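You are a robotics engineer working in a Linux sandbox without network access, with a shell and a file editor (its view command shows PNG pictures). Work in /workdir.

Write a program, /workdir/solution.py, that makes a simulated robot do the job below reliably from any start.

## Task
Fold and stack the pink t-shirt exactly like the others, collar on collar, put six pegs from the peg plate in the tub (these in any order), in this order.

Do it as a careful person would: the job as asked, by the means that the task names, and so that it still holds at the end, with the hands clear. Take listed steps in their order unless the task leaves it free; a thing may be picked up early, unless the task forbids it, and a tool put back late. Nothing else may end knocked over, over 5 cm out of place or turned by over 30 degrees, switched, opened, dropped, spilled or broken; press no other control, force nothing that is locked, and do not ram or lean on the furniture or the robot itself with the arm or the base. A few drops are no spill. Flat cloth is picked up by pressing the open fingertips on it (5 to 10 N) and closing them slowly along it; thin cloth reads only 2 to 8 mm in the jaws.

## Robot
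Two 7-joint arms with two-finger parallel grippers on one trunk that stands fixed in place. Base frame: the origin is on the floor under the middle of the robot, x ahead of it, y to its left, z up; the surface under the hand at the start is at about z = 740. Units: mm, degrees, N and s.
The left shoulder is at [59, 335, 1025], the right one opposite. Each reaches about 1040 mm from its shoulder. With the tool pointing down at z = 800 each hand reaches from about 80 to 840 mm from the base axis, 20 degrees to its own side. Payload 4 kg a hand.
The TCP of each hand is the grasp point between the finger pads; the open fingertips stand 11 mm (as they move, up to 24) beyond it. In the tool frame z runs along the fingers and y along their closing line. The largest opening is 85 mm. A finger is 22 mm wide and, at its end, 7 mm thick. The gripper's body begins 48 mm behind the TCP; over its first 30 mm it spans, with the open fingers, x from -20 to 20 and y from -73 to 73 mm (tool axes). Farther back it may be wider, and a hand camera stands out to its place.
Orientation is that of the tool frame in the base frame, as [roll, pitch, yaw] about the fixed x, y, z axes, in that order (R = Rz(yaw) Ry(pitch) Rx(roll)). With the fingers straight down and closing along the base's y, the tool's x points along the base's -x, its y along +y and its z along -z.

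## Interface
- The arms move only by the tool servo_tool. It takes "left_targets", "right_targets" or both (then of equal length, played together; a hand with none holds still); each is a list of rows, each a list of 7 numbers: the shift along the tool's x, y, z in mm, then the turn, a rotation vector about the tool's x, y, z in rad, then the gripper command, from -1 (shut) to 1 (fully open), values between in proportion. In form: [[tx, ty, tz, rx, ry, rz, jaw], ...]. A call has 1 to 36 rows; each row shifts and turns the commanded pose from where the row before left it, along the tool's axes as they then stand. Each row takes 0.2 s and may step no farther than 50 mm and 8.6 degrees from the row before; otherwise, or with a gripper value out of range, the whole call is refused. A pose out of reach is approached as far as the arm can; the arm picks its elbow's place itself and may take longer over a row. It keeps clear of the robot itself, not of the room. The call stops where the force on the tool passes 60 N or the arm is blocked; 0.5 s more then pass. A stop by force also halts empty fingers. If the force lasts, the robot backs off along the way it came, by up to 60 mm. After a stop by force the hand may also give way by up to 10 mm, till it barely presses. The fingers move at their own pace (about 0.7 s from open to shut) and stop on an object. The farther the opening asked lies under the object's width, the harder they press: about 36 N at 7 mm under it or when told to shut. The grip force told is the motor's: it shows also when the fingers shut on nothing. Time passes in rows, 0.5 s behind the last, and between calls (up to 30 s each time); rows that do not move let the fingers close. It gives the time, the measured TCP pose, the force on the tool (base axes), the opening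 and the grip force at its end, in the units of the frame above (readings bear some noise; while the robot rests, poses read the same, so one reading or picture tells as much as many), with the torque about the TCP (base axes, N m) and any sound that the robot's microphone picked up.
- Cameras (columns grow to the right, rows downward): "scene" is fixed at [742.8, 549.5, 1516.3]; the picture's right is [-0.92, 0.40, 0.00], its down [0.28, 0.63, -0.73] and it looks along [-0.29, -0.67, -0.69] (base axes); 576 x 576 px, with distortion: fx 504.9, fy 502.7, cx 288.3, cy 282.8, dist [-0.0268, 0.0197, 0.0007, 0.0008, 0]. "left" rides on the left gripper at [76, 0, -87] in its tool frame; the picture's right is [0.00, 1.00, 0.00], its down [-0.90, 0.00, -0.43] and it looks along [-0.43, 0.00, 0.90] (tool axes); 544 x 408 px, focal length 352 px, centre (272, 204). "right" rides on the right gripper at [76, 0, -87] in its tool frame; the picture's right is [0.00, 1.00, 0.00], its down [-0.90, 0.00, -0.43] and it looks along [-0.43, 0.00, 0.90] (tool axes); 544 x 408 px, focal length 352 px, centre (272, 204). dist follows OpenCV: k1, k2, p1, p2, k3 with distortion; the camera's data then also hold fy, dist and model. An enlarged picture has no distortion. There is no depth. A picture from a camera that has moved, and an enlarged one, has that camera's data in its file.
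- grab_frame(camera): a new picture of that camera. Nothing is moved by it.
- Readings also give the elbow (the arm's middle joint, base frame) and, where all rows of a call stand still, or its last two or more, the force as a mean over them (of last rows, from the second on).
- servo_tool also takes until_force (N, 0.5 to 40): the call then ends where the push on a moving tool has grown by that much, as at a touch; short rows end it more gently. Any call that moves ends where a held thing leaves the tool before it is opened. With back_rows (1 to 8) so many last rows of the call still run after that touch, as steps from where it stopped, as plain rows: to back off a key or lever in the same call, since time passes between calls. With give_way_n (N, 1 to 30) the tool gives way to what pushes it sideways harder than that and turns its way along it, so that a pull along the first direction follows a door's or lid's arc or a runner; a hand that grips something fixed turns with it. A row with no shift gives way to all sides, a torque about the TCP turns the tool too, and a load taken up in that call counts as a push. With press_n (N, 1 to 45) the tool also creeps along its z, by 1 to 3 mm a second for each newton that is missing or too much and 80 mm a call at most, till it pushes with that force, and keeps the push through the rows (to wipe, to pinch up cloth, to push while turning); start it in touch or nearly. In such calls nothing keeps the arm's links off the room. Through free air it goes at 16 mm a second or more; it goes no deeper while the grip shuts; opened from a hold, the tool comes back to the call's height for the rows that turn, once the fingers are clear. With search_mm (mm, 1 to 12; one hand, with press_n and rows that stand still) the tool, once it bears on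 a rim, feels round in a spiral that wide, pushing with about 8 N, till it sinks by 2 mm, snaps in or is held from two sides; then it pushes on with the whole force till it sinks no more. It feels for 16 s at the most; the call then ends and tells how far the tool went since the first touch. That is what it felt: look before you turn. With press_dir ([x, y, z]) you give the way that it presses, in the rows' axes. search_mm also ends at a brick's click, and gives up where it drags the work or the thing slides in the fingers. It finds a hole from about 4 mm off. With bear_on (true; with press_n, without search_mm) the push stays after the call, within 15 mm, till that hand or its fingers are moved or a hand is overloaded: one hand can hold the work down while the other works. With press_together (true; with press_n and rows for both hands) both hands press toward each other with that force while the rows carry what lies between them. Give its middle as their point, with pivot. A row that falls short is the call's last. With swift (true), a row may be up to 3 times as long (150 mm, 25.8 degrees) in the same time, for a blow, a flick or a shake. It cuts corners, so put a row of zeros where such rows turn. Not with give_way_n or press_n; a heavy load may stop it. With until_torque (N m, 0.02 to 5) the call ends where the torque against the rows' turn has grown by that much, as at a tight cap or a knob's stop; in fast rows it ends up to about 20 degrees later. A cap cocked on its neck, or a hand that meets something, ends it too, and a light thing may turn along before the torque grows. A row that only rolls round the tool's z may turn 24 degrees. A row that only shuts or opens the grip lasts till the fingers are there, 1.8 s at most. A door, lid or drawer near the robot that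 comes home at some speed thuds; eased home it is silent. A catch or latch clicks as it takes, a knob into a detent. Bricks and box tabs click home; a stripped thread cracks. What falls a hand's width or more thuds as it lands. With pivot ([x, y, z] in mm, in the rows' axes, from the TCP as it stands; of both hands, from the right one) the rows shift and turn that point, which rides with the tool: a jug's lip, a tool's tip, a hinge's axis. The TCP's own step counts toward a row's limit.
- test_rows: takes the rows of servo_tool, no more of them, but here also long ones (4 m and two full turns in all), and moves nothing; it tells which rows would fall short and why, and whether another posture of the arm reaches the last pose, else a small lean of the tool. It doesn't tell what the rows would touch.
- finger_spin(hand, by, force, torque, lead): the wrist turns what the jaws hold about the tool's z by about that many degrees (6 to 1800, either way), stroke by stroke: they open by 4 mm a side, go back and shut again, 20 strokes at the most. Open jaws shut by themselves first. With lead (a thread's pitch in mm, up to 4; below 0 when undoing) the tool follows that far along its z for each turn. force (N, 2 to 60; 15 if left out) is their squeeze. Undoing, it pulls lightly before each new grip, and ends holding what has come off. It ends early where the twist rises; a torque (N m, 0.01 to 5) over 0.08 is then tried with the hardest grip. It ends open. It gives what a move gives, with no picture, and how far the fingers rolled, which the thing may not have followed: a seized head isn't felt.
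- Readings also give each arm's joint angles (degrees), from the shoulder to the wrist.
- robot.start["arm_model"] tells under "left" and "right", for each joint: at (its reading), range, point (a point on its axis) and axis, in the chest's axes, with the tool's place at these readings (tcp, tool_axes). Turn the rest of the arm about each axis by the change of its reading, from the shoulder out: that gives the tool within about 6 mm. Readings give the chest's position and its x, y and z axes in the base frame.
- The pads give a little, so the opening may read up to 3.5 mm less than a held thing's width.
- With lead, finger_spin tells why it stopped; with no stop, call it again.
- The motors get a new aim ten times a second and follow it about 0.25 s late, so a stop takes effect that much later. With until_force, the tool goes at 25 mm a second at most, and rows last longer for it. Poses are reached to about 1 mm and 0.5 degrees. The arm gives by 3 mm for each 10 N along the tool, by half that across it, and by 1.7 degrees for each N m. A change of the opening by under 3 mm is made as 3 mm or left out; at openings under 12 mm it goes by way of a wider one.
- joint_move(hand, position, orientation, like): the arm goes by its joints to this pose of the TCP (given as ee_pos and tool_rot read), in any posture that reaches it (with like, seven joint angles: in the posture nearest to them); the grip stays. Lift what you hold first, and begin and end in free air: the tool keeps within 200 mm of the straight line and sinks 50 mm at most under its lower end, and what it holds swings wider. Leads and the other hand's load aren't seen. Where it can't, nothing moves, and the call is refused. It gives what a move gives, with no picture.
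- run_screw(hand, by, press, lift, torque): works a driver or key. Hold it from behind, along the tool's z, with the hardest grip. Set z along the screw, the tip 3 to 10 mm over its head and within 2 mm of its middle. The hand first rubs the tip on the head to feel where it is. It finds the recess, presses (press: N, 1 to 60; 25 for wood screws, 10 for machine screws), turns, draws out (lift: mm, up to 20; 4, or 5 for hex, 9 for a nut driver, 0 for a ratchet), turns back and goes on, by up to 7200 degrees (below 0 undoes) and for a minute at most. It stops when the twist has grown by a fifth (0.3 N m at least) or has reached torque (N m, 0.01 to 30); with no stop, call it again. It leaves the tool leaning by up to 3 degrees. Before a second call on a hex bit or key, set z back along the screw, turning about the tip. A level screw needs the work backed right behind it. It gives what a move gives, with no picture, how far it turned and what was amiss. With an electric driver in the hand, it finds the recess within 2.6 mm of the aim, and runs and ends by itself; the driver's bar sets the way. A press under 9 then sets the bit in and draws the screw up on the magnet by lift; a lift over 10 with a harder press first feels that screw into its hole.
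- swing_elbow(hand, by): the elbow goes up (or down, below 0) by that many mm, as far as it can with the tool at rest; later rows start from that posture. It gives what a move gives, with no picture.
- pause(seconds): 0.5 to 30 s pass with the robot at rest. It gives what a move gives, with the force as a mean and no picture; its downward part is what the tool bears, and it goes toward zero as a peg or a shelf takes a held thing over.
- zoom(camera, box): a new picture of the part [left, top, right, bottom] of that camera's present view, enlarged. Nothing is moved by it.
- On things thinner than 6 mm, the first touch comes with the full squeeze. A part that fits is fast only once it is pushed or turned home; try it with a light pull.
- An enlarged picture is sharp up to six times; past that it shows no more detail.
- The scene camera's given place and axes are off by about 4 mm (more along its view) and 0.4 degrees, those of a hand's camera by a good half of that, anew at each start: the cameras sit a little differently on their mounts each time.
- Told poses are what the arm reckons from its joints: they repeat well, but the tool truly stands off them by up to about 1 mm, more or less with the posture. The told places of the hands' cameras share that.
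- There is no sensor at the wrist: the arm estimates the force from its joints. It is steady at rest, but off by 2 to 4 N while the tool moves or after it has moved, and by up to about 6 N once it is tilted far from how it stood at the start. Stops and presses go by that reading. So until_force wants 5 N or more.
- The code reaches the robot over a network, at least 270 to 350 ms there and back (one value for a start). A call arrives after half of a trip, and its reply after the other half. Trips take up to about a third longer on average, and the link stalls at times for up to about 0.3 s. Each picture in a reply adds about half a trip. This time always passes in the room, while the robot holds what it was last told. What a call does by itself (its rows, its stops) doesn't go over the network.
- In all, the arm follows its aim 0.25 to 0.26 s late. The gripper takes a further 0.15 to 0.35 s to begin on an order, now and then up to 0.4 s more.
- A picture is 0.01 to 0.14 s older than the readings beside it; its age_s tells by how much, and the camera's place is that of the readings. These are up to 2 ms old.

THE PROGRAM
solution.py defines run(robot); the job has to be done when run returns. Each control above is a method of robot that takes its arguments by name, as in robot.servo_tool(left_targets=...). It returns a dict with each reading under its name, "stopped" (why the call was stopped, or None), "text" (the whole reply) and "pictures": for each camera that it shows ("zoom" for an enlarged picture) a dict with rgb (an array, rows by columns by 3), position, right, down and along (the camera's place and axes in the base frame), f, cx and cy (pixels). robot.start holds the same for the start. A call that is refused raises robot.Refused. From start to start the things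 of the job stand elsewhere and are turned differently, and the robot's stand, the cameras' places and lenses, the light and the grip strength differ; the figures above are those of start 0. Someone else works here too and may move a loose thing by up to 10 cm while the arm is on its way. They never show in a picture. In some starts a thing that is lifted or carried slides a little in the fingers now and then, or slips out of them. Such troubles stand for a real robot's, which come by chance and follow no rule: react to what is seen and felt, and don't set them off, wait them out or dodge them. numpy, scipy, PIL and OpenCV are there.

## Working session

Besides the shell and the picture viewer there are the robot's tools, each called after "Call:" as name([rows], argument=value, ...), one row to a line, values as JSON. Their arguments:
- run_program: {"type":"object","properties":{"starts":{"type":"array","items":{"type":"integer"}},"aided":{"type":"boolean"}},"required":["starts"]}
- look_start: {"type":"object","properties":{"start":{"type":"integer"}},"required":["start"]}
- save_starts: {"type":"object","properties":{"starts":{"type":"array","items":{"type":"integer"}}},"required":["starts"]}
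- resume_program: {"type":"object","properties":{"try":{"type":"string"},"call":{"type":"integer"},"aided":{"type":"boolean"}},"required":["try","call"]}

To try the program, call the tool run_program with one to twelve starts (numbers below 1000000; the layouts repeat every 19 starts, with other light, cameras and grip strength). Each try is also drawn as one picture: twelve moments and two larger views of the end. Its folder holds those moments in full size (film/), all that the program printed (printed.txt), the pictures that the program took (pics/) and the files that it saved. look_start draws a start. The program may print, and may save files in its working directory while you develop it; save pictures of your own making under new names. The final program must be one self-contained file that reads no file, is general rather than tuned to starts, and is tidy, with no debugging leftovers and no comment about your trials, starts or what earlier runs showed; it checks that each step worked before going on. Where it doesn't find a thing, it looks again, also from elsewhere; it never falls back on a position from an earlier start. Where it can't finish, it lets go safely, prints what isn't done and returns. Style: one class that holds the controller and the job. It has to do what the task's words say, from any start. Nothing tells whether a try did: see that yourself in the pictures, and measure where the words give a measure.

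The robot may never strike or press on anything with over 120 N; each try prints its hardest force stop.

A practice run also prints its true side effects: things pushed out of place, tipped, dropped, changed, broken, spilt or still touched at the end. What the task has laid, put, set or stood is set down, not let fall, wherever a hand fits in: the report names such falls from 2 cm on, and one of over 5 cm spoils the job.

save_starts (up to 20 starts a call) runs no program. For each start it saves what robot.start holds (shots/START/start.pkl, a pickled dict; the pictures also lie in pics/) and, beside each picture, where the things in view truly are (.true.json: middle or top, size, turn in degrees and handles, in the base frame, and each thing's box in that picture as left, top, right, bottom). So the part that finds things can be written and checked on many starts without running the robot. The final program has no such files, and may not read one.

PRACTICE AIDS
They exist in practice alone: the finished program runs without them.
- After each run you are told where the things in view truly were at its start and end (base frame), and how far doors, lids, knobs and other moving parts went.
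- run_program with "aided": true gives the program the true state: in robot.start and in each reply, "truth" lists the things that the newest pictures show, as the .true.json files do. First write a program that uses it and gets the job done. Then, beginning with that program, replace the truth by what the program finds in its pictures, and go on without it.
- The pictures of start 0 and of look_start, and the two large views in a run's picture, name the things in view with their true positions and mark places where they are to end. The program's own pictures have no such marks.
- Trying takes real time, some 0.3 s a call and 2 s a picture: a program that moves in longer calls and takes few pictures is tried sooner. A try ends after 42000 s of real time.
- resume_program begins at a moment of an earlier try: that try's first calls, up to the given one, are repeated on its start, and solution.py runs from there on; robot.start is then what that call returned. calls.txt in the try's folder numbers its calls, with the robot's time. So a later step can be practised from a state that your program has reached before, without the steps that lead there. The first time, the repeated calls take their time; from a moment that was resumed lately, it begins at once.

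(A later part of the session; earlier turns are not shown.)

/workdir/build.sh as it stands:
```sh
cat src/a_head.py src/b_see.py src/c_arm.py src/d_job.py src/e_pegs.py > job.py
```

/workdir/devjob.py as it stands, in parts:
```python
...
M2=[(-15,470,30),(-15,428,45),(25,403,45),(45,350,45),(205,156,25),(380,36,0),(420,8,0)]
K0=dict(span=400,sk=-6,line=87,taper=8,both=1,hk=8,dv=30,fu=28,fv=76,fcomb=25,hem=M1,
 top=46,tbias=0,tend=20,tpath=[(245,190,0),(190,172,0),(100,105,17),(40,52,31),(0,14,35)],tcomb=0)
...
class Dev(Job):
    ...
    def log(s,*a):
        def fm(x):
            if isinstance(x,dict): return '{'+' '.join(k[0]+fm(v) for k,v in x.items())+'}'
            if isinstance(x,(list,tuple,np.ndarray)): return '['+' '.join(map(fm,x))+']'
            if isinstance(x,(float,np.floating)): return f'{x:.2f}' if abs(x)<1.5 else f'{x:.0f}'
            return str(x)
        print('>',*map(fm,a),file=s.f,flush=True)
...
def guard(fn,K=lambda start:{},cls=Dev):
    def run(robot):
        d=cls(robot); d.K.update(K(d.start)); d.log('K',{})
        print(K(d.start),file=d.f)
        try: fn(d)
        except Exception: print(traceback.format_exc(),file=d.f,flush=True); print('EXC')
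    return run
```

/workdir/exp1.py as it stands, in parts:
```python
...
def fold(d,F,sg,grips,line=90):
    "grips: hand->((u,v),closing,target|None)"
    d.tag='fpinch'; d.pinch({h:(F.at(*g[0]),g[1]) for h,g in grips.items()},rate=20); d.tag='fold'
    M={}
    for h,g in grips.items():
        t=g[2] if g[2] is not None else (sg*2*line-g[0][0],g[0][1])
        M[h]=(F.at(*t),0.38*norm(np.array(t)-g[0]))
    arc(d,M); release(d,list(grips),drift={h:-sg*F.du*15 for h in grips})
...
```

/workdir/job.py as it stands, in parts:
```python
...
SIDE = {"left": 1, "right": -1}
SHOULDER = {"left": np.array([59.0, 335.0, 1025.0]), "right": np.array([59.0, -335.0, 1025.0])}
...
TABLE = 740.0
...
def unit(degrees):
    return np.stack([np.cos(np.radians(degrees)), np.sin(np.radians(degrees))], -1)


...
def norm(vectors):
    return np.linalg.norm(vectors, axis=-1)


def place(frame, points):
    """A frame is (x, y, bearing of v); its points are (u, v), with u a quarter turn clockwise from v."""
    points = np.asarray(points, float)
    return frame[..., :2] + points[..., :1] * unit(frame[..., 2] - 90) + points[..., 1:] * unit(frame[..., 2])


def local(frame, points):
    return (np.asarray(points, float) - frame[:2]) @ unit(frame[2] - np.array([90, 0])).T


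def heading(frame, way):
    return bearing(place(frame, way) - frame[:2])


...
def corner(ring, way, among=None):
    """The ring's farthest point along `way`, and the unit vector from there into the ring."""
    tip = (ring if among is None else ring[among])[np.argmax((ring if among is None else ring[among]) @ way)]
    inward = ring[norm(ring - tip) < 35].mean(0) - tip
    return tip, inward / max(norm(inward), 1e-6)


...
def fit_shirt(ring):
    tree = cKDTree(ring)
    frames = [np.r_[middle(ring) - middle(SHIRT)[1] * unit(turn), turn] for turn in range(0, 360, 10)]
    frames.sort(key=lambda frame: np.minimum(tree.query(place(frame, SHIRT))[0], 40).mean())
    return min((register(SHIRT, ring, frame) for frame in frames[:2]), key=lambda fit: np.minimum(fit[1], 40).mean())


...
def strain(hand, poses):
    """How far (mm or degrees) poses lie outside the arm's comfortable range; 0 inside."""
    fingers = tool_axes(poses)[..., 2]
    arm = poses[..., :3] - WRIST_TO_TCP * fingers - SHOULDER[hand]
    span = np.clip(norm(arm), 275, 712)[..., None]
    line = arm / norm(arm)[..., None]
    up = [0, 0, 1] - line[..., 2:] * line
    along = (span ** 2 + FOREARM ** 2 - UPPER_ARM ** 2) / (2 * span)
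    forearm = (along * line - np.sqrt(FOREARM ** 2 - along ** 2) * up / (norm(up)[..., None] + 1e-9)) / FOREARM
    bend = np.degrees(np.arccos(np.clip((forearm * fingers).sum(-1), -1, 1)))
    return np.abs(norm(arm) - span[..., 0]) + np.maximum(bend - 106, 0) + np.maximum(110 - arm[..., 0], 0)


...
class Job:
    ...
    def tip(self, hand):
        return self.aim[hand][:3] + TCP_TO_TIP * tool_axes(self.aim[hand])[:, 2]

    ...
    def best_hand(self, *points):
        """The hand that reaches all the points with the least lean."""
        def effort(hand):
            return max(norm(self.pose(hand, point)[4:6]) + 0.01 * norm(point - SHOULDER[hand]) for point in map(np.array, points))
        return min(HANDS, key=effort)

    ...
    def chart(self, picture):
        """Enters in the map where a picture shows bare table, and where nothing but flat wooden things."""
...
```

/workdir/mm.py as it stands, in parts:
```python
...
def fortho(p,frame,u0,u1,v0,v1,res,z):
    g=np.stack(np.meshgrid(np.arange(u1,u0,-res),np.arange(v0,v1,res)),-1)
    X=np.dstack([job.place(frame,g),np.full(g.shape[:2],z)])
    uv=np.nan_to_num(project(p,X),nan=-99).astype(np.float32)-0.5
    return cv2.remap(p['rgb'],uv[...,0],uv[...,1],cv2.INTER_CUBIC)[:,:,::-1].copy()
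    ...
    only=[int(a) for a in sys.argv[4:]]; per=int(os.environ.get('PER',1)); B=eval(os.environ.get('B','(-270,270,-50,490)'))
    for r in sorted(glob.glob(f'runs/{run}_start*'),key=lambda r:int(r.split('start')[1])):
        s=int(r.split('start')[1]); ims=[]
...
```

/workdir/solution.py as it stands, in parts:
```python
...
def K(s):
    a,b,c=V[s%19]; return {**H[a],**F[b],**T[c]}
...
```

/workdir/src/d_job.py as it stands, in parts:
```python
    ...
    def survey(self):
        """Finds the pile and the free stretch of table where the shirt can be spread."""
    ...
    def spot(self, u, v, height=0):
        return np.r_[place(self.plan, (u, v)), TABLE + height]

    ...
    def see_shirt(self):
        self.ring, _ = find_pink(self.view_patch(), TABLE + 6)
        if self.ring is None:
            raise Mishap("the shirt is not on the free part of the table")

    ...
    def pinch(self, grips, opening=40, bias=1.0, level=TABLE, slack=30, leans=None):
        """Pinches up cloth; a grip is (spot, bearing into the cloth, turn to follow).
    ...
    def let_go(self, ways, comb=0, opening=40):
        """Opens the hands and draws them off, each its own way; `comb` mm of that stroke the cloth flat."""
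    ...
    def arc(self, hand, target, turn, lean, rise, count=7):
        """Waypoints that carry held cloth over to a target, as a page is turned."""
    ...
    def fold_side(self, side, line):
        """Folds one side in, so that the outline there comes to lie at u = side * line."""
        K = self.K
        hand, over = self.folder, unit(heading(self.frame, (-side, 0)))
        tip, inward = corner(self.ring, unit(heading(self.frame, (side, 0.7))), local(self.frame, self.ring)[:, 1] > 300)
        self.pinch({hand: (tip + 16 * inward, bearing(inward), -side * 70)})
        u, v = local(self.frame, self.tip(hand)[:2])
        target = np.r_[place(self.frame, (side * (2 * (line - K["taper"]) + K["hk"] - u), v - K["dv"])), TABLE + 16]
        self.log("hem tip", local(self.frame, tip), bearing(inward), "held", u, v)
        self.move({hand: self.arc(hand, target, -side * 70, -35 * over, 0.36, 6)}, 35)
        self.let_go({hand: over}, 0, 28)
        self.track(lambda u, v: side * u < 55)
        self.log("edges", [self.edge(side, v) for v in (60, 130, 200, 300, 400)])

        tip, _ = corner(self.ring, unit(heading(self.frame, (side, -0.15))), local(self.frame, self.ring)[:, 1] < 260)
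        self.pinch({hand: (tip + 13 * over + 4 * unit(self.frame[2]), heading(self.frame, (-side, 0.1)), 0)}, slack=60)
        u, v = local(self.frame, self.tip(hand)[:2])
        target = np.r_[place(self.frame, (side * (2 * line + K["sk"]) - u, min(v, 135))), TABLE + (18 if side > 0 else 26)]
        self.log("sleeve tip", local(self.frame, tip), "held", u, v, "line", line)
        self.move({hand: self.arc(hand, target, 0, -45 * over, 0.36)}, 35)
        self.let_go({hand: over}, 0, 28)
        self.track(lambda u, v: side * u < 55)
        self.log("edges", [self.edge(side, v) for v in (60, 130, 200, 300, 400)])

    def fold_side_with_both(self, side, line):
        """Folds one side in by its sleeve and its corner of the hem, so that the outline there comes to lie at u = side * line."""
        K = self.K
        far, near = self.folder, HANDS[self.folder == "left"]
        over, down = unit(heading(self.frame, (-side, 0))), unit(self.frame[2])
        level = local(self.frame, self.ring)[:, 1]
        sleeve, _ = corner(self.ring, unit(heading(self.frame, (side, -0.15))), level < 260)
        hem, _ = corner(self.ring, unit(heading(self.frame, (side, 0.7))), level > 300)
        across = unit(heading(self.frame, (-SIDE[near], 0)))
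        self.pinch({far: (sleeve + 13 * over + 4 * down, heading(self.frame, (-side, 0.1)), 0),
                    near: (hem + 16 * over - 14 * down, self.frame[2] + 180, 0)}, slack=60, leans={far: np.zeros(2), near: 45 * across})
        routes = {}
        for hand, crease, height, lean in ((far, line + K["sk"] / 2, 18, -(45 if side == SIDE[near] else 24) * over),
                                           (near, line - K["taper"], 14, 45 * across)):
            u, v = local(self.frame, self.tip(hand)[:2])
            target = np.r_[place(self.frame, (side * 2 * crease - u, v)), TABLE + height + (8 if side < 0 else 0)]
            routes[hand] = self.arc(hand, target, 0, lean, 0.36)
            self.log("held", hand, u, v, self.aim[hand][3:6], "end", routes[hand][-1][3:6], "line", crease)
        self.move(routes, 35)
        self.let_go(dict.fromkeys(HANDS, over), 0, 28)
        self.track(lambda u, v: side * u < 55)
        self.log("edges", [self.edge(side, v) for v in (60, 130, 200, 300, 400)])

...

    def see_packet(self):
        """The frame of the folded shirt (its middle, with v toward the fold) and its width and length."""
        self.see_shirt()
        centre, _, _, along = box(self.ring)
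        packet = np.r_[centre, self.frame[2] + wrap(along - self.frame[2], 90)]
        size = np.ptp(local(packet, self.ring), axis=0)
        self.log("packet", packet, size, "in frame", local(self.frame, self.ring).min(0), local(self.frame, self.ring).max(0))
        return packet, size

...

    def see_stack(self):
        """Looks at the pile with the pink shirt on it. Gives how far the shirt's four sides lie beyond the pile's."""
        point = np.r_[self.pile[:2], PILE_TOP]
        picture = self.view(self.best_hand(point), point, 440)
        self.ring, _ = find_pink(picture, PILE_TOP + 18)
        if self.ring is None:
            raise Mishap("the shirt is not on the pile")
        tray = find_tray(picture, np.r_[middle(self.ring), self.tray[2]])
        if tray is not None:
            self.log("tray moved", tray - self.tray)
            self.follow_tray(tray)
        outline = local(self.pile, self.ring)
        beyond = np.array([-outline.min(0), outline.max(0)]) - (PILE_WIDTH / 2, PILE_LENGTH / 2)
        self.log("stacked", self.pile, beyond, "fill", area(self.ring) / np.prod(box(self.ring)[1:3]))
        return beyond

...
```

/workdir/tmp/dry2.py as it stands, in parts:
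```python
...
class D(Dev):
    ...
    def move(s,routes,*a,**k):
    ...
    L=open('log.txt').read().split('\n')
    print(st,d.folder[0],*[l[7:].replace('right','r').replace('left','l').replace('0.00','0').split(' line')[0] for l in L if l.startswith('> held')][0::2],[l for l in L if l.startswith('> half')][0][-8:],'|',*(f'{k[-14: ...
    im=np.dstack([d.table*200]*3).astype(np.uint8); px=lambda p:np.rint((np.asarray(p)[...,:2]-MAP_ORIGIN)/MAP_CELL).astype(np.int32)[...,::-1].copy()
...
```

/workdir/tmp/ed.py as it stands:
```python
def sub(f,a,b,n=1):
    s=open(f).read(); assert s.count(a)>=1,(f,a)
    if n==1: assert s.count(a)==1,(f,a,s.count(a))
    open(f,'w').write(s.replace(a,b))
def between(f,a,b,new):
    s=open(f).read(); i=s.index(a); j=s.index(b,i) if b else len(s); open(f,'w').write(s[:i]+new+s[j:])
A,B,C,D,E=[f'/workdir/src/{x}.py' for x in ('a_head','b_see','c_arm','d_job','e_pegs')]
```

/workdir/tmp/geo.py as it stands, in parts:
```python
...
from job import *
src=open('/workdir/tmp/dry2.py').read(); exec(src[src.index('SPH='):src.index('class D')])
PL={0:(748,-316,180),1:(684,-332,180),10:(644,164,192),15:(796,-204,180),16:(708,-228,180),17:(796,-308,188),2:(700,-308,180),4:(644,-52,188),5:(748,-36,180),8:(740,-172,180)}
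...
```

View /workdir/tmp/v.png

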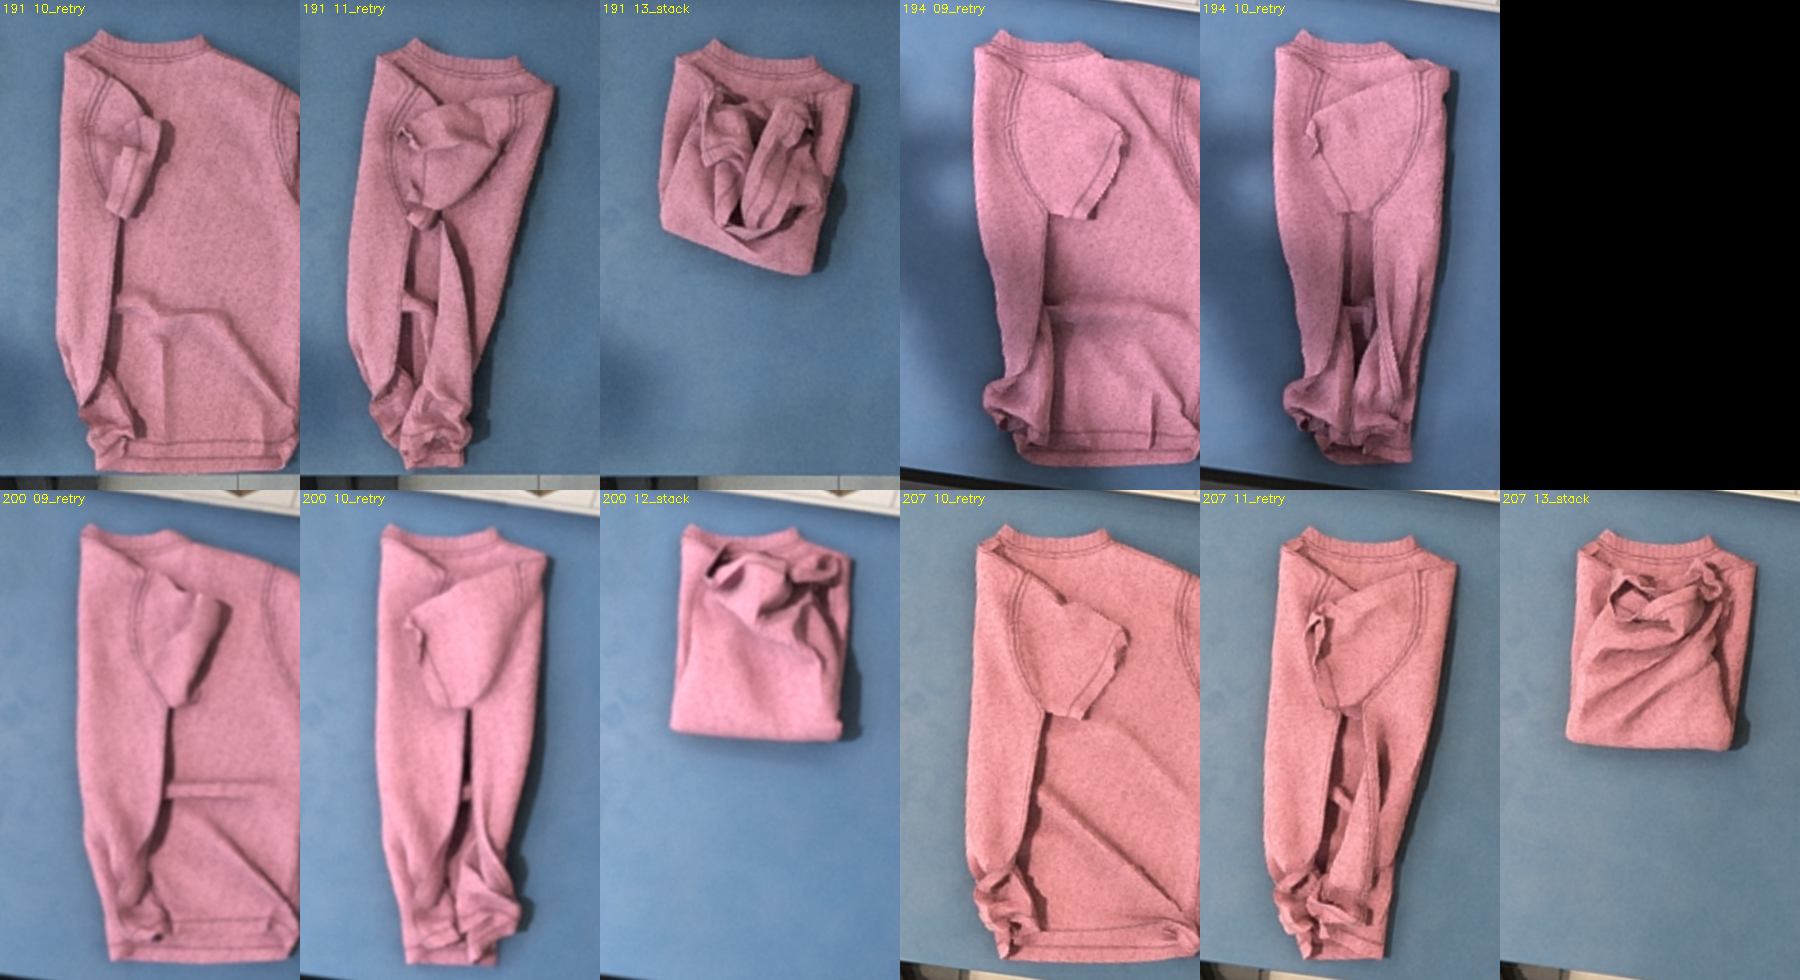

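```bash
cd /workdir && cat > tmp/fin.py <<'E'
# fin.py RUN [starts]: packet, stacked (ortho at z=804) and oblique scene view
import sys,glob; sys.path.insert(0,'/workdir')
from mm import *
run=sys.argv[1]; cols=[]; N=230
for r in sorted(glob.glob(f'runs/{run}_start*'),key=lambda r:int(r.split('start')[1])):
    s=r.split('start')[1]
    if sys.argv[2:] and s not in sys.argv[2:]: continue
    D=[pickle.load(open(f,'rb')) for f in sorted(glob.glob(r+'/p*.pkl'))]
    pk=[d for d in D if 'see_packet' in d['stage']]; st=[d for d in D if 'see_stack' in d['stage']]; pe=[d for d in D if d['pic']['rgb'].shape[:2]!=(408,544) or d['pic']['f']>420]
    if not pk: continue
    ims=[np.zeros((N,N,3),np.uint8) for _ in range(3)]
    ims[0]=cv2.resize(fortho(pk[-1]['pic'],pk[-1]['plan'],-160,160,-10,310,1,755),(N,N),interpolation=cv2.INTER_AREA)
    if st:
        d=st[-1]; im=fortho(d['pic'],d['pile']+[0,0,180],-160,160,-160,160,1,804); cv2.rectangle(im,(66,46),(254,274),(0,255,0),1); ims[1]=cv2.resize(im,(N,N),interpolation=cv2.INTER_AREA)
    if len(pe)>1: ims[2]=cv2.resize(pe[-1]['pic']['rgb'][:,:,::-1],(N,N),interpolation=cv2.INTER_AREA)
    cv2.putText(ims[0],s,(2,14),0,.5,(0,255,255),1); cols.append(np.vstack(ims))
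    L=open(r+'/log.txt').read().split('\n'); print(s,*[l[2:].split('] ',1)[1] for l in L if l.startswith('> stacked')][-1:],*[l.split(' top')[1][:3] for l in L if 'stack C' in l][-1:])
cv2.imwrite('tmp/v.png',np.hstack(cols))
E
python3 tmp/fin.py 017
```

```text
191 [[-4 16] [-3 -23]] fill 0.85 835
192 [[22 25] [13 -11]] fill 0.79 825
199 [[15 12] [-3 -13]] fill 0.89 825
200 [[14 8] [-7 -9]] fill 0.85 827
204 [[26 7] [9 -7]] fill 0.84 824
205 [[14 2] [3 7]] fill 0.86 828
207 105
```

View /workdir/tmp/v.png

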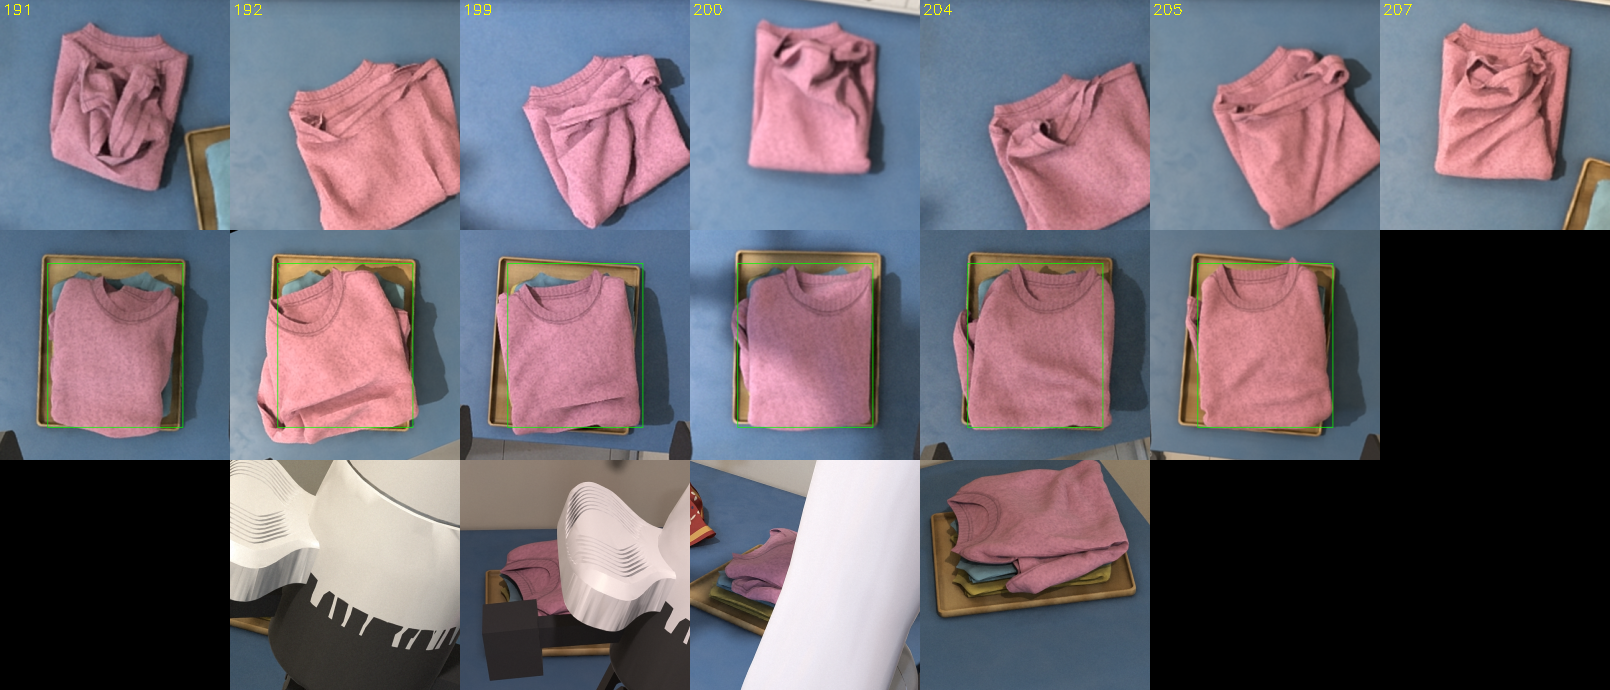

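```bash
cd /workdir && grep -v "^  File\|^    \|Traceback\|PIC\|^> " runs/017_start194/log.txt | sed -n '38,56p' | cut -c1-250 | sed -E 's/^ *([0-9]+) +[0-9]+ t *[0-9.]+ /\1 /; s/retry\.//; s/<lambda>\.//'; grep -h "^> sleeve\|^> hem" runs/017_start{190,198}/log.txt; grep -h "turn_over.pinch \|turn_over.lay_with_ " runs/017_start*/log.txt | awk 'NR%5==3||NR%5==0' | sed -E 's/.*turn_over\.//; s/J [-0-9 ]+//g' | cut -c1-100 | head -24; B='(-260,260,-30,470)' PER=12 python3 mm.py 017 'see_shirt:0' 1.8 190 191 192 193 198 200
```

```text
47 se fold_side.pinch |l 264 -230 765 F -1 -2 6 o3.7 J 41 -29 2 33 |r 560 -281 766 F 0 -2 9 o3.3 J 0 -9 10 -1 
48 se fold_side |l 251 -123 779 F -1 -2 -2 o3.7 J 33 -29 5 34 |r 526 -33 788 F 1 0 2 o3.0 J 43 1 20 -39 
49 se fold_side.let_go |l 250 -110 840 F 0 -1 -2 o27.8 J 29 -34 4 30 |r 525 -22 848 F 1 -1 1 o28.1 J 44 0 19 -37 
50 se fold_side.track.see_shirt.alone |l 431 422 1153 F 1 -1 -1 o85.1 J -104 -110 20 -6 |r 370 -79 1308 F 2 2 0 o85.1 J 52 -2 21 -48 
51 jo fold_side.track.see_shirt.straighte.swing |l 432 422 1153 F 2 -1 -1 o85.1 J -38 -16 -9 22 
53 se fold_in_h.pinch_nea.pinch |l 252 -39 849 F -1 -1 -1 o40.3 J 24 -35 -10 41 |r 234 -184 846 F -4 5 -2 o40.3 J 120 130 -10 130 
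54 se fold_in_h.pinch_nea.pinch |l 252 -39 785 F -1 0 -2 o40.3 J 29 -30 -8 42 |r 234 -185 782 F -3 4 -1 o40.3 J 124 138 -2 132 
55 se fold_in_h.pinch_nea.pinch |l 261 -38 766 F -1 1 8 o4.8 J 28 -29 -5 43 |r 241 -183 763 F -4 3 10 o0.0 J 126 141 -3 135 
56 se fold_in_h.pinch_nea.pinch.confirm_g.let_go |l 261 -37 823 F -1 -3 -1 o40.3 J 25 -32 -7 41 |r 242 -183 819 F -3 4 -2 o40.0 J 122 133 -6 130 
57 se see_shirt.alone |l 432 422 1153 F 2 -2 -2 o85.1 J -40 -18 -9 22 |r 370 -79 1308 F 1 2 -1 o85.1 J 53 -1 20 -47 
59 se fold_in_h.pinch_nea.pinch |l 265 -40 848 F -1 -2 -1 o40.3 J 22 -35 -5 38 |r 235 -186 846 F -4 4 -1 o40.0 J 118 126 -2 122 
60 se fold_in_h.pinch_nea.pinch |l 266 -39 785 F 0 -2 -1 o40.3 J 28 -29 -4 40 |r 235 -186 782 F -3 5 -2 o40.0 J 122 136 5 124 
61 se fold_in_h.pinch_nea.pinch |l 274 -38 766 F -2 0 10 o4.4 J 27 -28 -2 41 |r 243 -185 763 F -3 4 10 o0.0 J 124 138 5 126 
62 se fold_in_h.pinch_nea.pinch.confirm_g.let_go |l 275 -37 822 F 0 -1 -2 o40.3 J 23 -32 -2 38 |r 244 -184 819 F -4 4 -3 o40.0 J 121 130 1 121 
63 se see_shirt.alone |l 431 422 1152 F 0 -1 -2 o85.1 J -46 -24 -10 24 |r 370 -79 1307 F 2 2 0 o85.1 J 54 0 20 -48 
65 se fold_in_h.pinch_nea.pinch |l 271 -44 848 F 0 -2 -2 o40.0 J 23 -34 1 33 |r 237 -191 845 F -4 4 -1 o40.0 J 116 125 1 119 
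66 se fold_in_h.pinch_nea.pinch |l 271 -43 785 F -1 -2 -1 o40.0 J 29 -27 2 35 |r 237 -190 783 F -5 4 -2 o40.0 J 121 135 9 120 
67 se fold_in_h.pinch_nea.pinch |l 283 -42 767 F 1 0 13 o4.8 J 28 -26 3 36 |r 245 -190 763 F -2 2 12 o0.0 J 123 138 8 124 
68 se fold_in_h.pinch_nea.pinch.confirm_g.let_go |l 280 -41 821 F -2 -1 0 o40.3 J 24 -31 3 33 |r 245 -188 819 F -4 3 -3 o40.0 J 120 129 4 119 
> sleeve [480 -185] -38
> sleeve [501 -402] 68
> sleeve [500 -66] -75
> sleeve [473 -259] 57
> hem [111 100] -163
> hem [-119 46] 154
pinch |l 603 -210 768 F 0 0 6 o2.7 |r 588 -484 766 F -4 2 8 o3.6 
lay_with_ |l 263 -189 774 F 2 -2 0 o2.7 |r 266 -475 772 F -1 1 -1 o3.6 
pinch |l 618 -190 768 F -2 -1 5 o3.5 |r 601 -466 766 F 0 3 11 o3.2 
lay_with_ |l 283 -173 772 F -1 -2 -1 o3.2 |r 285 -457 773 F 0 1 -2 o3.2 
pinch |l 650 -179 768 F -1 -1 4 o4.1 |r 653 -453 766 F -1 1 5 o3.2 
lay_with_ |l 311 -180 772 F 0 -2 0 o3.5 |r 329 -462 774 F -2 1 0 o3.2 
pinch |l 550 66 766 F -2 -3 5 o4.1 |r 586 -206 766 F 0 2 9 o3.0 
lay_with_ |l 212 29 773 F 0 -2 0 o4.1 |r 255 -248 772 F 0 1 0 o3.0 
pinch |l 678 122 766 F -1 -1 5 o4.0 |r 677 -152 766 F 0 1 8 o4.3 
lay_with_ |l 339 130 771 F -1 -1 2 o3.6 |r 339 -153 772 F 1 1 -1 o4.0 
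pinch |l 608 -72 768 F 1 -1 8 o4.4 |r 668 -276 768 F -1 2 7 o3.2 
lay_with_ |l 314 -43 778 F 2 -20 1 o4.8 |r 315 -308 773 F -1 20 0 o3.2 
pinch |l 616 -155 767 F 1 -1 7 o3.2 |r 620 -427 766 F 0 1 10 o2.9 
lay_with_ |l 284 -148 772 F 1 -1 -1 o3.2 |r 286 -434 772 F 1 0 3 o2.9 
pinch |l 550 258 766 F 0 -1 7 o4.0 |r 577 -15 766 F -1 2 8 o2.9 
lay_with_ |l 224 227 772 F 2 -1 -1 o4.0 |r 259 -52 772 F 1 1 2 o2.9 
pinch |l 667 -165 768 F -1 0 7 o4.0 |r 658 -441 766 F 0 2 8 o2.9 
lay_with_ |l 320 -142 772 F 0 1 1 o4.0 |r 321 -425 772 F 1 1 2 o2.3 
pinch |l 720 -77 767 F -1 -1 5 o4.0 |r 717 -350 766 F 0 -1 8 o3.1 
lay_with_ |l 379 -62 772 F 1 -2 0 o4.0 |r 380 -345 773 F 1 0 2 o3.1 
pinch |l 696 -239 769 F 1 1 6 o2.9 |r 695 -514 766 F -1 1 7 o2.9 
lay_with_ |l 364 -217 773 F 0 -2 1 o2.9 |r 404 -498 774 F 1 3 2 o2.4 
```

View /workdir/tmp/v.png

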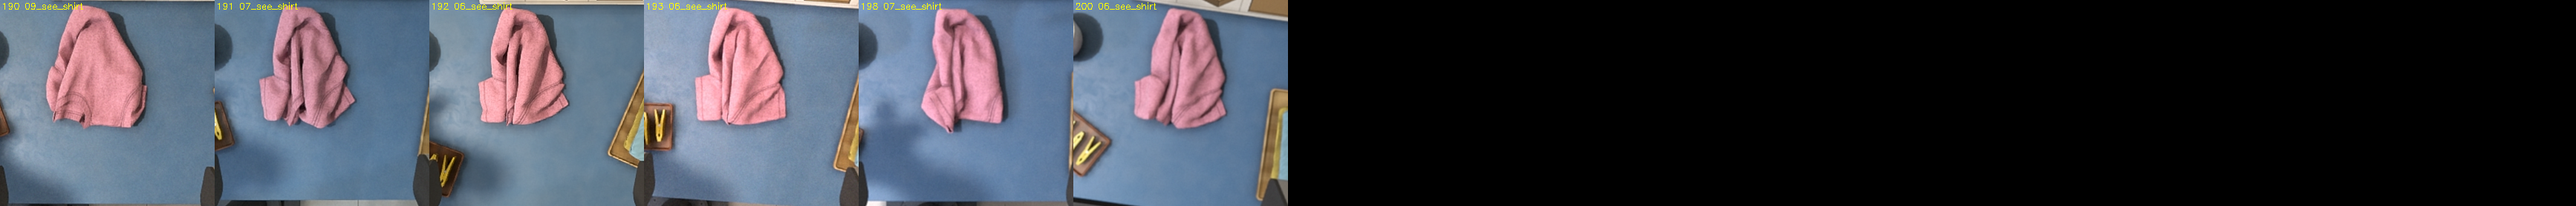

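```bash
cd /workdir && B='(-200,200,-30,470)' PER=1 python3 mm.py 017 'see_shirt:0,see_shirt:1' 1.2 190 198 191; python3 - <<'E'
import cv2,numpy as np
a=cv2.imread('/workdir/tmp/v.png'); h=a.shape[0]//3; w=a.shape[1]//2
cv2.imwrite('/workdir/tmp/v.png',np.hstack([a[:h,:w],a[2*h:],a[h:2*h]]))
E
for s in 190 191 192 193 194 195 198 199 200 204 205 207; do echo $s $(grep -h "^> heap" runs/017_start$s/log.txt) $(grep -h "PIC.*draw_out" runs/017_start$s/log.txt | tail -1| sed 's/.*, //' | cut -c1-14) $(grep -h "se draw_out_  \|se draw_out_ " runs/017_start$s/log.txt | head -1 | sed 's/.*|//' | cut -c1-45) $(grep -h "PIC.*see_shirt" runs/017_start$s/log.txt | head -1 | cut -d C -f3 | cut -c1-66); done
```

```text
190 > heap [863 -18] 868 -22 772 to r 863 -18 824 F 0 0 0 o7.2 J 20 -5 7 -3 571 -332 742, 613 -272 746, 539 -204 741, 548 -390 741, 483 -233
191 > heap [764 -59] 765 -65 772 to r 763 -59 825 F -3 -1 2 o6.3 J 17 -7 18 -15 500 -318 752, 558 -281 743, 422 -209 755, 468 -389 741, 441 -255
192 > heap [780 15] 784 12 772 top r 780 14 825 F -1 0 -1 o6.5 J 31 10 -11 1 510 -314 743, 574 -270 745, 436 -198 749, 483 -370 741, 460 -260
193 > heap [825 49] 829 50 772 top r 825 50 825 F -4 2 -3 o4.9 J 27 -2 10 -13 578 -313 742, 612 -263 754, 471 -190 746, 501 -368 741, 497 -249
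194 > heap [735 233] 737 227 772 to l 735 232 826 F 2 0 -1 o4.8 J 21 6 46 -79 484 -121 742, 515 -48 747, 384 31 748, 356 -144 745, 416 -41 750,
195 > heap [833 346] 833 338 772 to l 834 346 825 F -2 1 0 o6.1 J -4 -19 58 -66 572 -33 748, 635 3 746, 492 84 757, 476 -86 747, 519 29 756, 620
198 > heap [840 168] 839 165 772 to l 840 168 825 F 1 -1 0 o7.1 J 18 -6 42 -67 592 -194 742, 615 -136 753, 445 -130 762, 547 -238 741, 489 -124
199 > heap [794 77] 794 75 772 top r 794 77 825 F -2 2 1 o5.2 J 17 -44 67 -43 532 -313 742, 583 -239 753, 450 -162 746, 418 -322 746, 478 -215
200 > heap [744 429] 749 424 772 to l 743 430 825 F 0 1 -1 o6.8 J 8 20 -19 -2 495 75 742, 524 134 752, 390 208 750, 427 27 741, 411 123 742, 51
204 > heap [861 109] 864 110 772 to r 858 109 823 F 0 2 2 o7.2 J 32 -2 21 -24 566 -291 741, 610 -256 747, 481 -157 755, 458 -327 741, 540 -227
205 > heap [901 108] 903 108 772 to l 900 110 824 F -3 1 0 o4.8 J 19 -11 41 -61 616 -221 750, 677 -176 745, 538 -93 746, 511 -252 745, 562 -150 7
207 > heap [889 11] 892 7 772 top8 r 888 10 825 F 0 1 2 o6.4 J 25 6 -3 -2 652 -317 741, 666 -249 742, 518 -198 744, 596 -371 741, 531 -296
```

View /workdir/tmp/v.png

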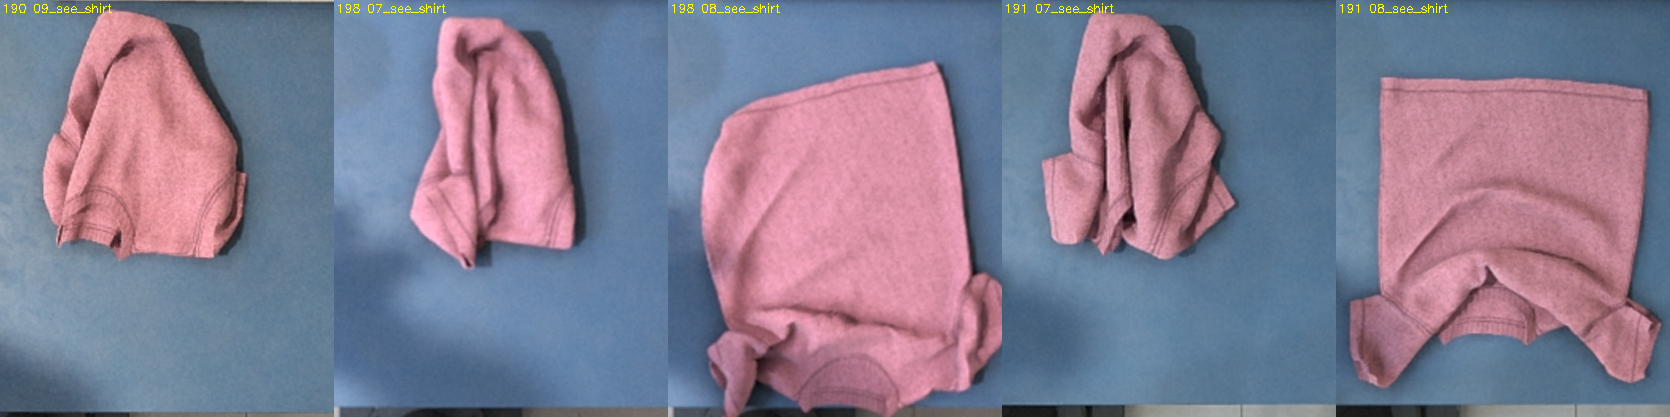

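```bash
cd /workdir && B='(-260,260,-30,490)' PER=3 python3 mm.py 017 'retry:1,retry:2' 1.8 192 195 205; grep -v "^  File\|^    \|Traceback" runs/017_start195/log.txt | sed -n '/fold_side.pinch/,$p' | sed -n '25,40p' | sed -E 's/^ *([0-9]+) +[0-9]+ t *[0-9.]+ /\1 /; s/retry\.//; s/<lambda>\.//' | cut -c1-170; grep -h "^> track" runs/017_start{191,194,200,207}/log.txt | tr '\n' ' '
```

```text
> hem tip [-134 426] 41 held -112 401
54 se fold_side |r 373 -294 776 F 1 1 3 o2.5 J 28 -8 46 -54 
55 se fold_side.let_go |r 372 -281 836 F 1 1 -2 o27.7 J 27 -11 40 -47 
56 se fold_side.track.see_shirt.alone |l 431 487 1152 F -2 1 1 o85.3 J -50 -18 -11 32 |r 441 -13 1300 F -1 -1 1 o85.0 J 43 -18 30 -50 
 57 PIC p11_retry C 385 -280 776, 340 -196 753, 584 -107 751, 680 -263 742, 644 -7 742, 488 -138 747 top789 open0.69
> track [-84 22 33]
> edges [163 235 198 140 141]
58 se fold_side.pinch |r 663 -254 847 F 1 1 0 o40.3 J -2 -19 17 21 
59 se fold_side.pinch |r 662 -254 784 F -2 1 2 o40.3 J -2 -19 19 19 
60 se fold_side.pinch |r 653 -240 766 F -1 1 8 o4.7 J -1 -19 19 17 
> sleeve tip [-235 130] held -206 128 line 89
61 se fold_side |r 523 -21 784 F 1 -1 1 o4.3 J 48 -2 30 -13 
62 se fold_side.let_go |r 522 -8 843 F -1 0 2 o28.4 J 49 -1 30 -9 
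63 se fold_side.track.see_shirt.alone |l 431 488 1152 F 0 2 -1 o85.3 J -50 -18 -11 32 |r 442 -12 1300 F -2 0 1 o85.3 J 52 -2 24 -47 
 64 PIC p12_retry C 355 -270 748, 340 -196 753, 583 -106 750, 517 -27 767, 643 -8 742, 473 -115 749 top780 open0.5
> track [-0.00 0.18 -0.06]
> track [-2 2 0.34] > track [-13 -10 -4] > track [-1.03 0.35 0.05] > track [0.94 -0.67 -0.20] > track [0.58 -0.38 -0.02] > track [-2 -1.37 -0.62] > track [-0.82 -0.26 -0.02] > track [-0.98 -2 -0.72] 
```

View /workdir/tmp/v.png

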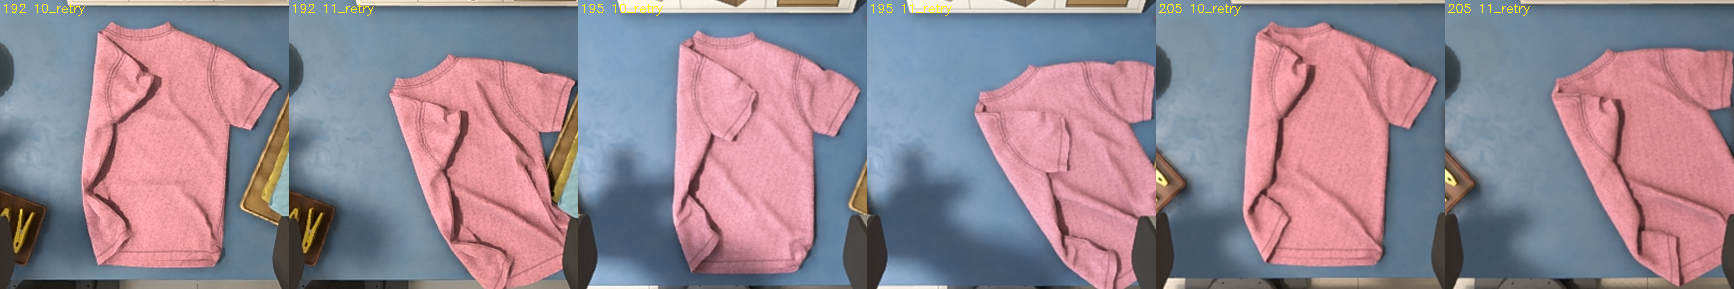

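```bash
cd /workdir && python3 - <<'E'
exec(open('/workdir/tmp/ed.py').read())
sub(D,'(side * (2 * (line - K["taper"]) + K["hk"] - u), v - K["dv"])','(side * (2 * (line - K["taper"]) + K["hk"]) - u, v - K["dv"])')
sub(D,'- u, min(v, 135))','- u, min(v, 135) - K["sv"])')
between(D,'        hem, _ = corner(self.ring, unit(heading(self.frame, (side, 0.7))), level','        self.move(routes, 35)\n        self.let_go(dict','''        hem, inward = corner(self.ring, unit(heading(self.frame, (side, 0.7))), level > 300)
        across, crossed = unit(heading(self.frame, (-SIDE[near], 0))), side != SIDE[near]
        self.pinch({far: (sleeve + 13 * over + 4 * down, heading(self.frame, (-side, 0.1)), 0),
                    near: (hem + K["hin"] * inward, heading(self.frame, (-side, -1)), -K["hturn"] * side)},
                   slack=60, leans={far: np.zeros(2), near: 45 * across * crossed})
        routes = {}
        for hand, crease, height, turn, lean in ((far, line + K["sk"] / 2, 18, 0, -(24 if crossed else 45) * over),
                                                 (near, line - K["taper"], 14, -K["hturn"] * side, (45 if crossed else K["nlean"]) * across)):
            u, v = local(self.frame, self.tip(hand)[:2])
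            target = np.r_[place(self.frame, (side * 2 * crease - u, v)), TABLE + height + (8 if side < 0 else 0)]
            routes[hand] = self.arc(hand, target, turn, lean, 0.36)
            self.log("held", hand, u, v, self.aim[hand][3:6], "end", routes[hand][-1][3:6], "line", crease)
''')
sub(C,'''np.maximum(110 - arm[..., 0], 0)
''','''np.maximum(110 - arm[..., 0], 0) + crowd
''')
sub(C,'''    return np.abs(norm(arm) - span''','''    crowd = np.maximum(160 - norm(arm + (0, 2 * SHOULDER[hand][1], 0)), 0)
    return np.abs(norm(arm) - span''')
sub('/workdir/devjob.py','both=1,hk=8,dv=30,','both=1,hk=8,dv=30,sv=0,hin=16,hturn=90,nlean=20,')
sub('/workdir/devjob.py','taper=8','taper=2')
sub('/workdir/devjob.py','tend=20','tend=30')
sub('/workdir/tmp/dry2.py',"if l.startswith('> held')][0::2]","if l.startswith('> held')][1::2]")
E
sh build.sh && python3 tmp/dry2.py 0 1 2 3 4 5 7 8 10 12 14 15 16 17 18| sed -E 's/stack\.[a-z_]+:g[0-9]+,s[0-9]+,t[0-9]+,l[0-9]+//g'; grep -n "PIC.*see_shirt" runs/017_start195/log.txt | cut -c1-40; sed -n '33,38p' runs/017_start195/calls.txt | cut -c1-120
```

```text
0 r l 137 412 [44 0 0] end [-46 -0.35 -20] l -155 405 [-86 3 -42] end [4 -0.79 -45] 1 draw 0 | fold_s.pinch:g-8,s0,t106,l42   
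1 r l 137 412 [44 0 0] end [-46 -0.35 -20] l -155 405 [-86 3 -42] end [4 -0.79 -45] 1 draw 0 | fold_s.pinch:g-29,s0,t113,l42
2 r l 137 412 [44 0 0] end [-46 -0.35 -20] l -155 405 [-86 3 -42] end [4 -0.79 -45] 1 draw 0 | fold_s.pinch:g2,s0,t111,l42 
3 r l 137 412 [48 0 0] end [-42 1.05 -20] l -155 405 [-82 6 -42] end [8 2 -45] 1 draw 0 | fold_s.pinch:g-32,s0,t112,l42
4 r l 137 412 [52 0 0] end [-38 2 -20] l -155 405 [-78 9 -41] end [12 1.48 -45] 1 draw 0 | fold_i.pinch:g87,s9,t67,l54
5 r l 137 412 [44 0 0] end [-46 -0.35 -20] l -155 405 [-86 3 -42] end [4 -0.79 -45] 1 draw 0 | fold_s.pinch:g-18,s5,t83,l42 fold_s:g-3,s0,t82,l45
7 r l 137 412 [44 0 0] end [-46 -0.35 -20] l -158 406 [-96 -4 -42] end [-6 -0.79 -45] 1 draw 0 |
8 r l 137 412 [44 0 0] end [-46 -0.35 -20] l -155 405 [-86 3 -42] end [4 -0.79 -45] 1 draw 0 | fold_s.pinch:g8,s0,t98,l42 
10 l r 102 395 [186 -8 -0.84] end [96 7 44] r -122 376 [76 0 0] end [166 3 20] 1 draw 0 | fold_s.pinch:g-30,s0,t118,l23 fold_s:g7,s0,t117,l45
12 r l 137 412 [44 0 0] end [-46 -0.35 -20] l -155 405 [-86 3 -42] end [4 -0.79 -45] 1 draw 0 | fold_s.pinch:g-16,s0,t112,l42 
14 r l 137 412 [44 0 0] end [-46 -0.35 -20] l -155 405 [-86 3 -42] end [4 -0.79 -45] 1 draw 0 | fold_s.pinch:g-15,s0,t105,l42 
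15 r l 137 412 [44 0 0] end [-46 -0.35 -20] l -155 405 [-86 3 -42] end [4 -0.79 -45] 1 draw 0 | fold_s.pinch:g14,s0,t95,l42
16 r l 137 412 [44 0 0] end [-46 -0.35 -20] l -155 405 [-86 3 -42] end [4 -0.79 -45] 1 draw 0 | fold_s.pinch:g11,s0,t106,l42 
17 r l 137 412 [52 0 0] end [-38 2 -20] l -155 405 [-78 9 -41] end [12 5 -45] 1 draw 0 | fold_s.pinch:g-55,s0,t114,l42 fold_s:g13,s0,t111,l45  
18 r l 137 412 [56 0 0] end [-34 4 -20] l -155 405 [-74 12 -40] end [16 9 -44] 1 draw 0 | fold_s.pinch:g-55,s0,t123,l42
23: 19 PIC p06_see_shirt C 572 -33 748, 
33: 27 PIC p07_see_shirt C 701 -179 742,
43: 35 PIC p08_see_shirt C 339 -145 752,
33 107.6 s servo_tool
34 113.8 s servo_tool
35 114.2 s grab_frame
36 117.5 s servo_tool
37 120.9 s servo_tool
38 123.5 s servo_tool
```

```bash
cd /workdir && cat >> devjob.py <<'E'
def restore(d,folder):
    """dev only: rebuild what the survey of an earlier try found"""
    import glob
    D=[pickle.load(open(f,'rb')) for f in sorted(glob.glob(f'/workdir/runs/{folder}/p*survey.pkl'))]
    for x in D: d.chart(x['pic'])
    L=pickle.load(open(sorted(glob.glob(f'/workdir/runs/{folder}/p*see_shirt.pkl'))[0],'rb'))
    d.plan,d.pile=L['plan'],L['pile']; d.folder=d.best_hand(*(d.spot(u,v) for u in(-150,150) for v in(100,400)))
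def sides(d):
    d.see_shirt(); d.frame,m=fit_shirt(d.ring); line=d.K['line']; fold=d.fold_side_with_both if d.K['both'] else d.fold_side
    fold(1,line); fold(-1,line)
E
cat > solution.py <<'E'
import sys
sys.path.insert(0,'/workdir')
from devjob import *
def go(d):
    restore(d,'017_start195'); sides(d)
run=guard(go,lambda s:dict(both=0,dv=5,hk=8,sv=15,line=85,taper=2))
E
```

```text
(no output)
```

Call:
resume_program(try="017_start195", call=35, aided=true)

```text
start 195: the program ran to its end; ended at 203 s after 31 calls; force stops 0; side effects: none; picture: runs/018_start195/film.png
truly, at the start (base frame, mm): pink t-shirt middle [833.0, 338.0, 772.0], its own corners (two of the hem, then the upper outer ends) [[913.0, 337.0, 741.0], [840.0, 334.0, 741.0], [791.0, 440.0, 741.0], [883.0, 258.0, 741.0]], the middle of its top edge [751.0, 367.0, 745.0], 20% lying open; peg middle [414.0, 311.0, 752.0], turned -168.0 degrees; peg middle [378.0, 459.0, 752.0], turned -163.0 degrees; peg middle [413.0, 350.0, 752.0], turned 18.0 degrees; peg middle [395.0, 424.0, 752.0], turned 11.0 degrees; peg middle [431.0, 276.0, 752.0], turned 14.0 degrees; peg middle [396.0, 385.0, 752.0], turned -166.0 degrees; peg plate middle [405.0, 367.0, 745.0], turned -166.0 degrees; top frame middle [400.0, 670.0, 745.0], turned -90.0 degrees
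truly, at the end (base frame, mm): pink t-shirt middle [525.0, -7.0, 749.0], its own corners (two of the hem, then the upper outer ends) [[351.0, -45.0, 748.0], [318.0, 11.0, 757.0], [615.0, -55.0, 752.0], [647.0, 43.0, 771.0]], the middle of its top edge [724.0, -14.0, 742.0], 47% lying open; peg middle [414.0, 311.0, 752.0], turned -168.0 degrees; tub top [643.0, 406.0, 744.0], turned -13.0 degrees; peg middle [378.0, 459.0, 752.0], turned -163.0 degrees; peg middle [413.0, 350.0, 752.0], turned 18.0 degrees; peg middle [395.0, 424.0, 752.0], turned 11.0 degrees; peg middle [431.0, 276.0, 752.0], turned 14.0 degrees; peg middle [396.0, 385.0, 752.0], turned -166.0 degrees; grooved post middle [600.0, 665.0, 829.0], turned -90.0 degrees; peg plate middle [405.0, 367.0, 745.0], turned -166.0 degrees; grooved post middle [600.0, 715.0, 829.0], turned -90.0 degrees; corner knob middle [520.0, 660.0, 752.0], turned -90.0 degrees; tub middle [643.0, 406.0, 778.0], turned -13.0 degrees; top frame middle [400.0, 670.0, 745.0], turned -90.0 degrees
```

```bash
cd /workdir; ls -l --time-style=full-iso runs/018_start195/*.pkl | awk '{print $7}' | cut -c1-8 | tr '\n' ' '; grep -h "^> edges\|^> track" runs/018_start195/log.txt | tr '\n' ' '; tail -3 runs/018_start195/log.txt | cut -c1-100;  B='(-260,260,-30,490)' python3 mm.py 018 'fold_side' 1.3
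```

```text
14:04:15 14:07:39 14:10:28 14:14:13 14:17:37 > track [-3 2 0.62] > edges [148 216 190 99 87] > track [-0.15 -0.06 -0.07] > edges [96 95 96 96 84] > track [0.00 0.00 0.00] > edges [198 240 201 137 96] > track [-0.02 0.05 -0.03] > edges [77 76 73 72 61]  31 PIC p04_fold_side C 351 -45 748, 318 11 757, 615 -55 752, 647 43 771, 724 -14 742, 525 -7 749 to
> track [-0.02 0.05 -0.03]
> edges [77 76 73 72 61]
```

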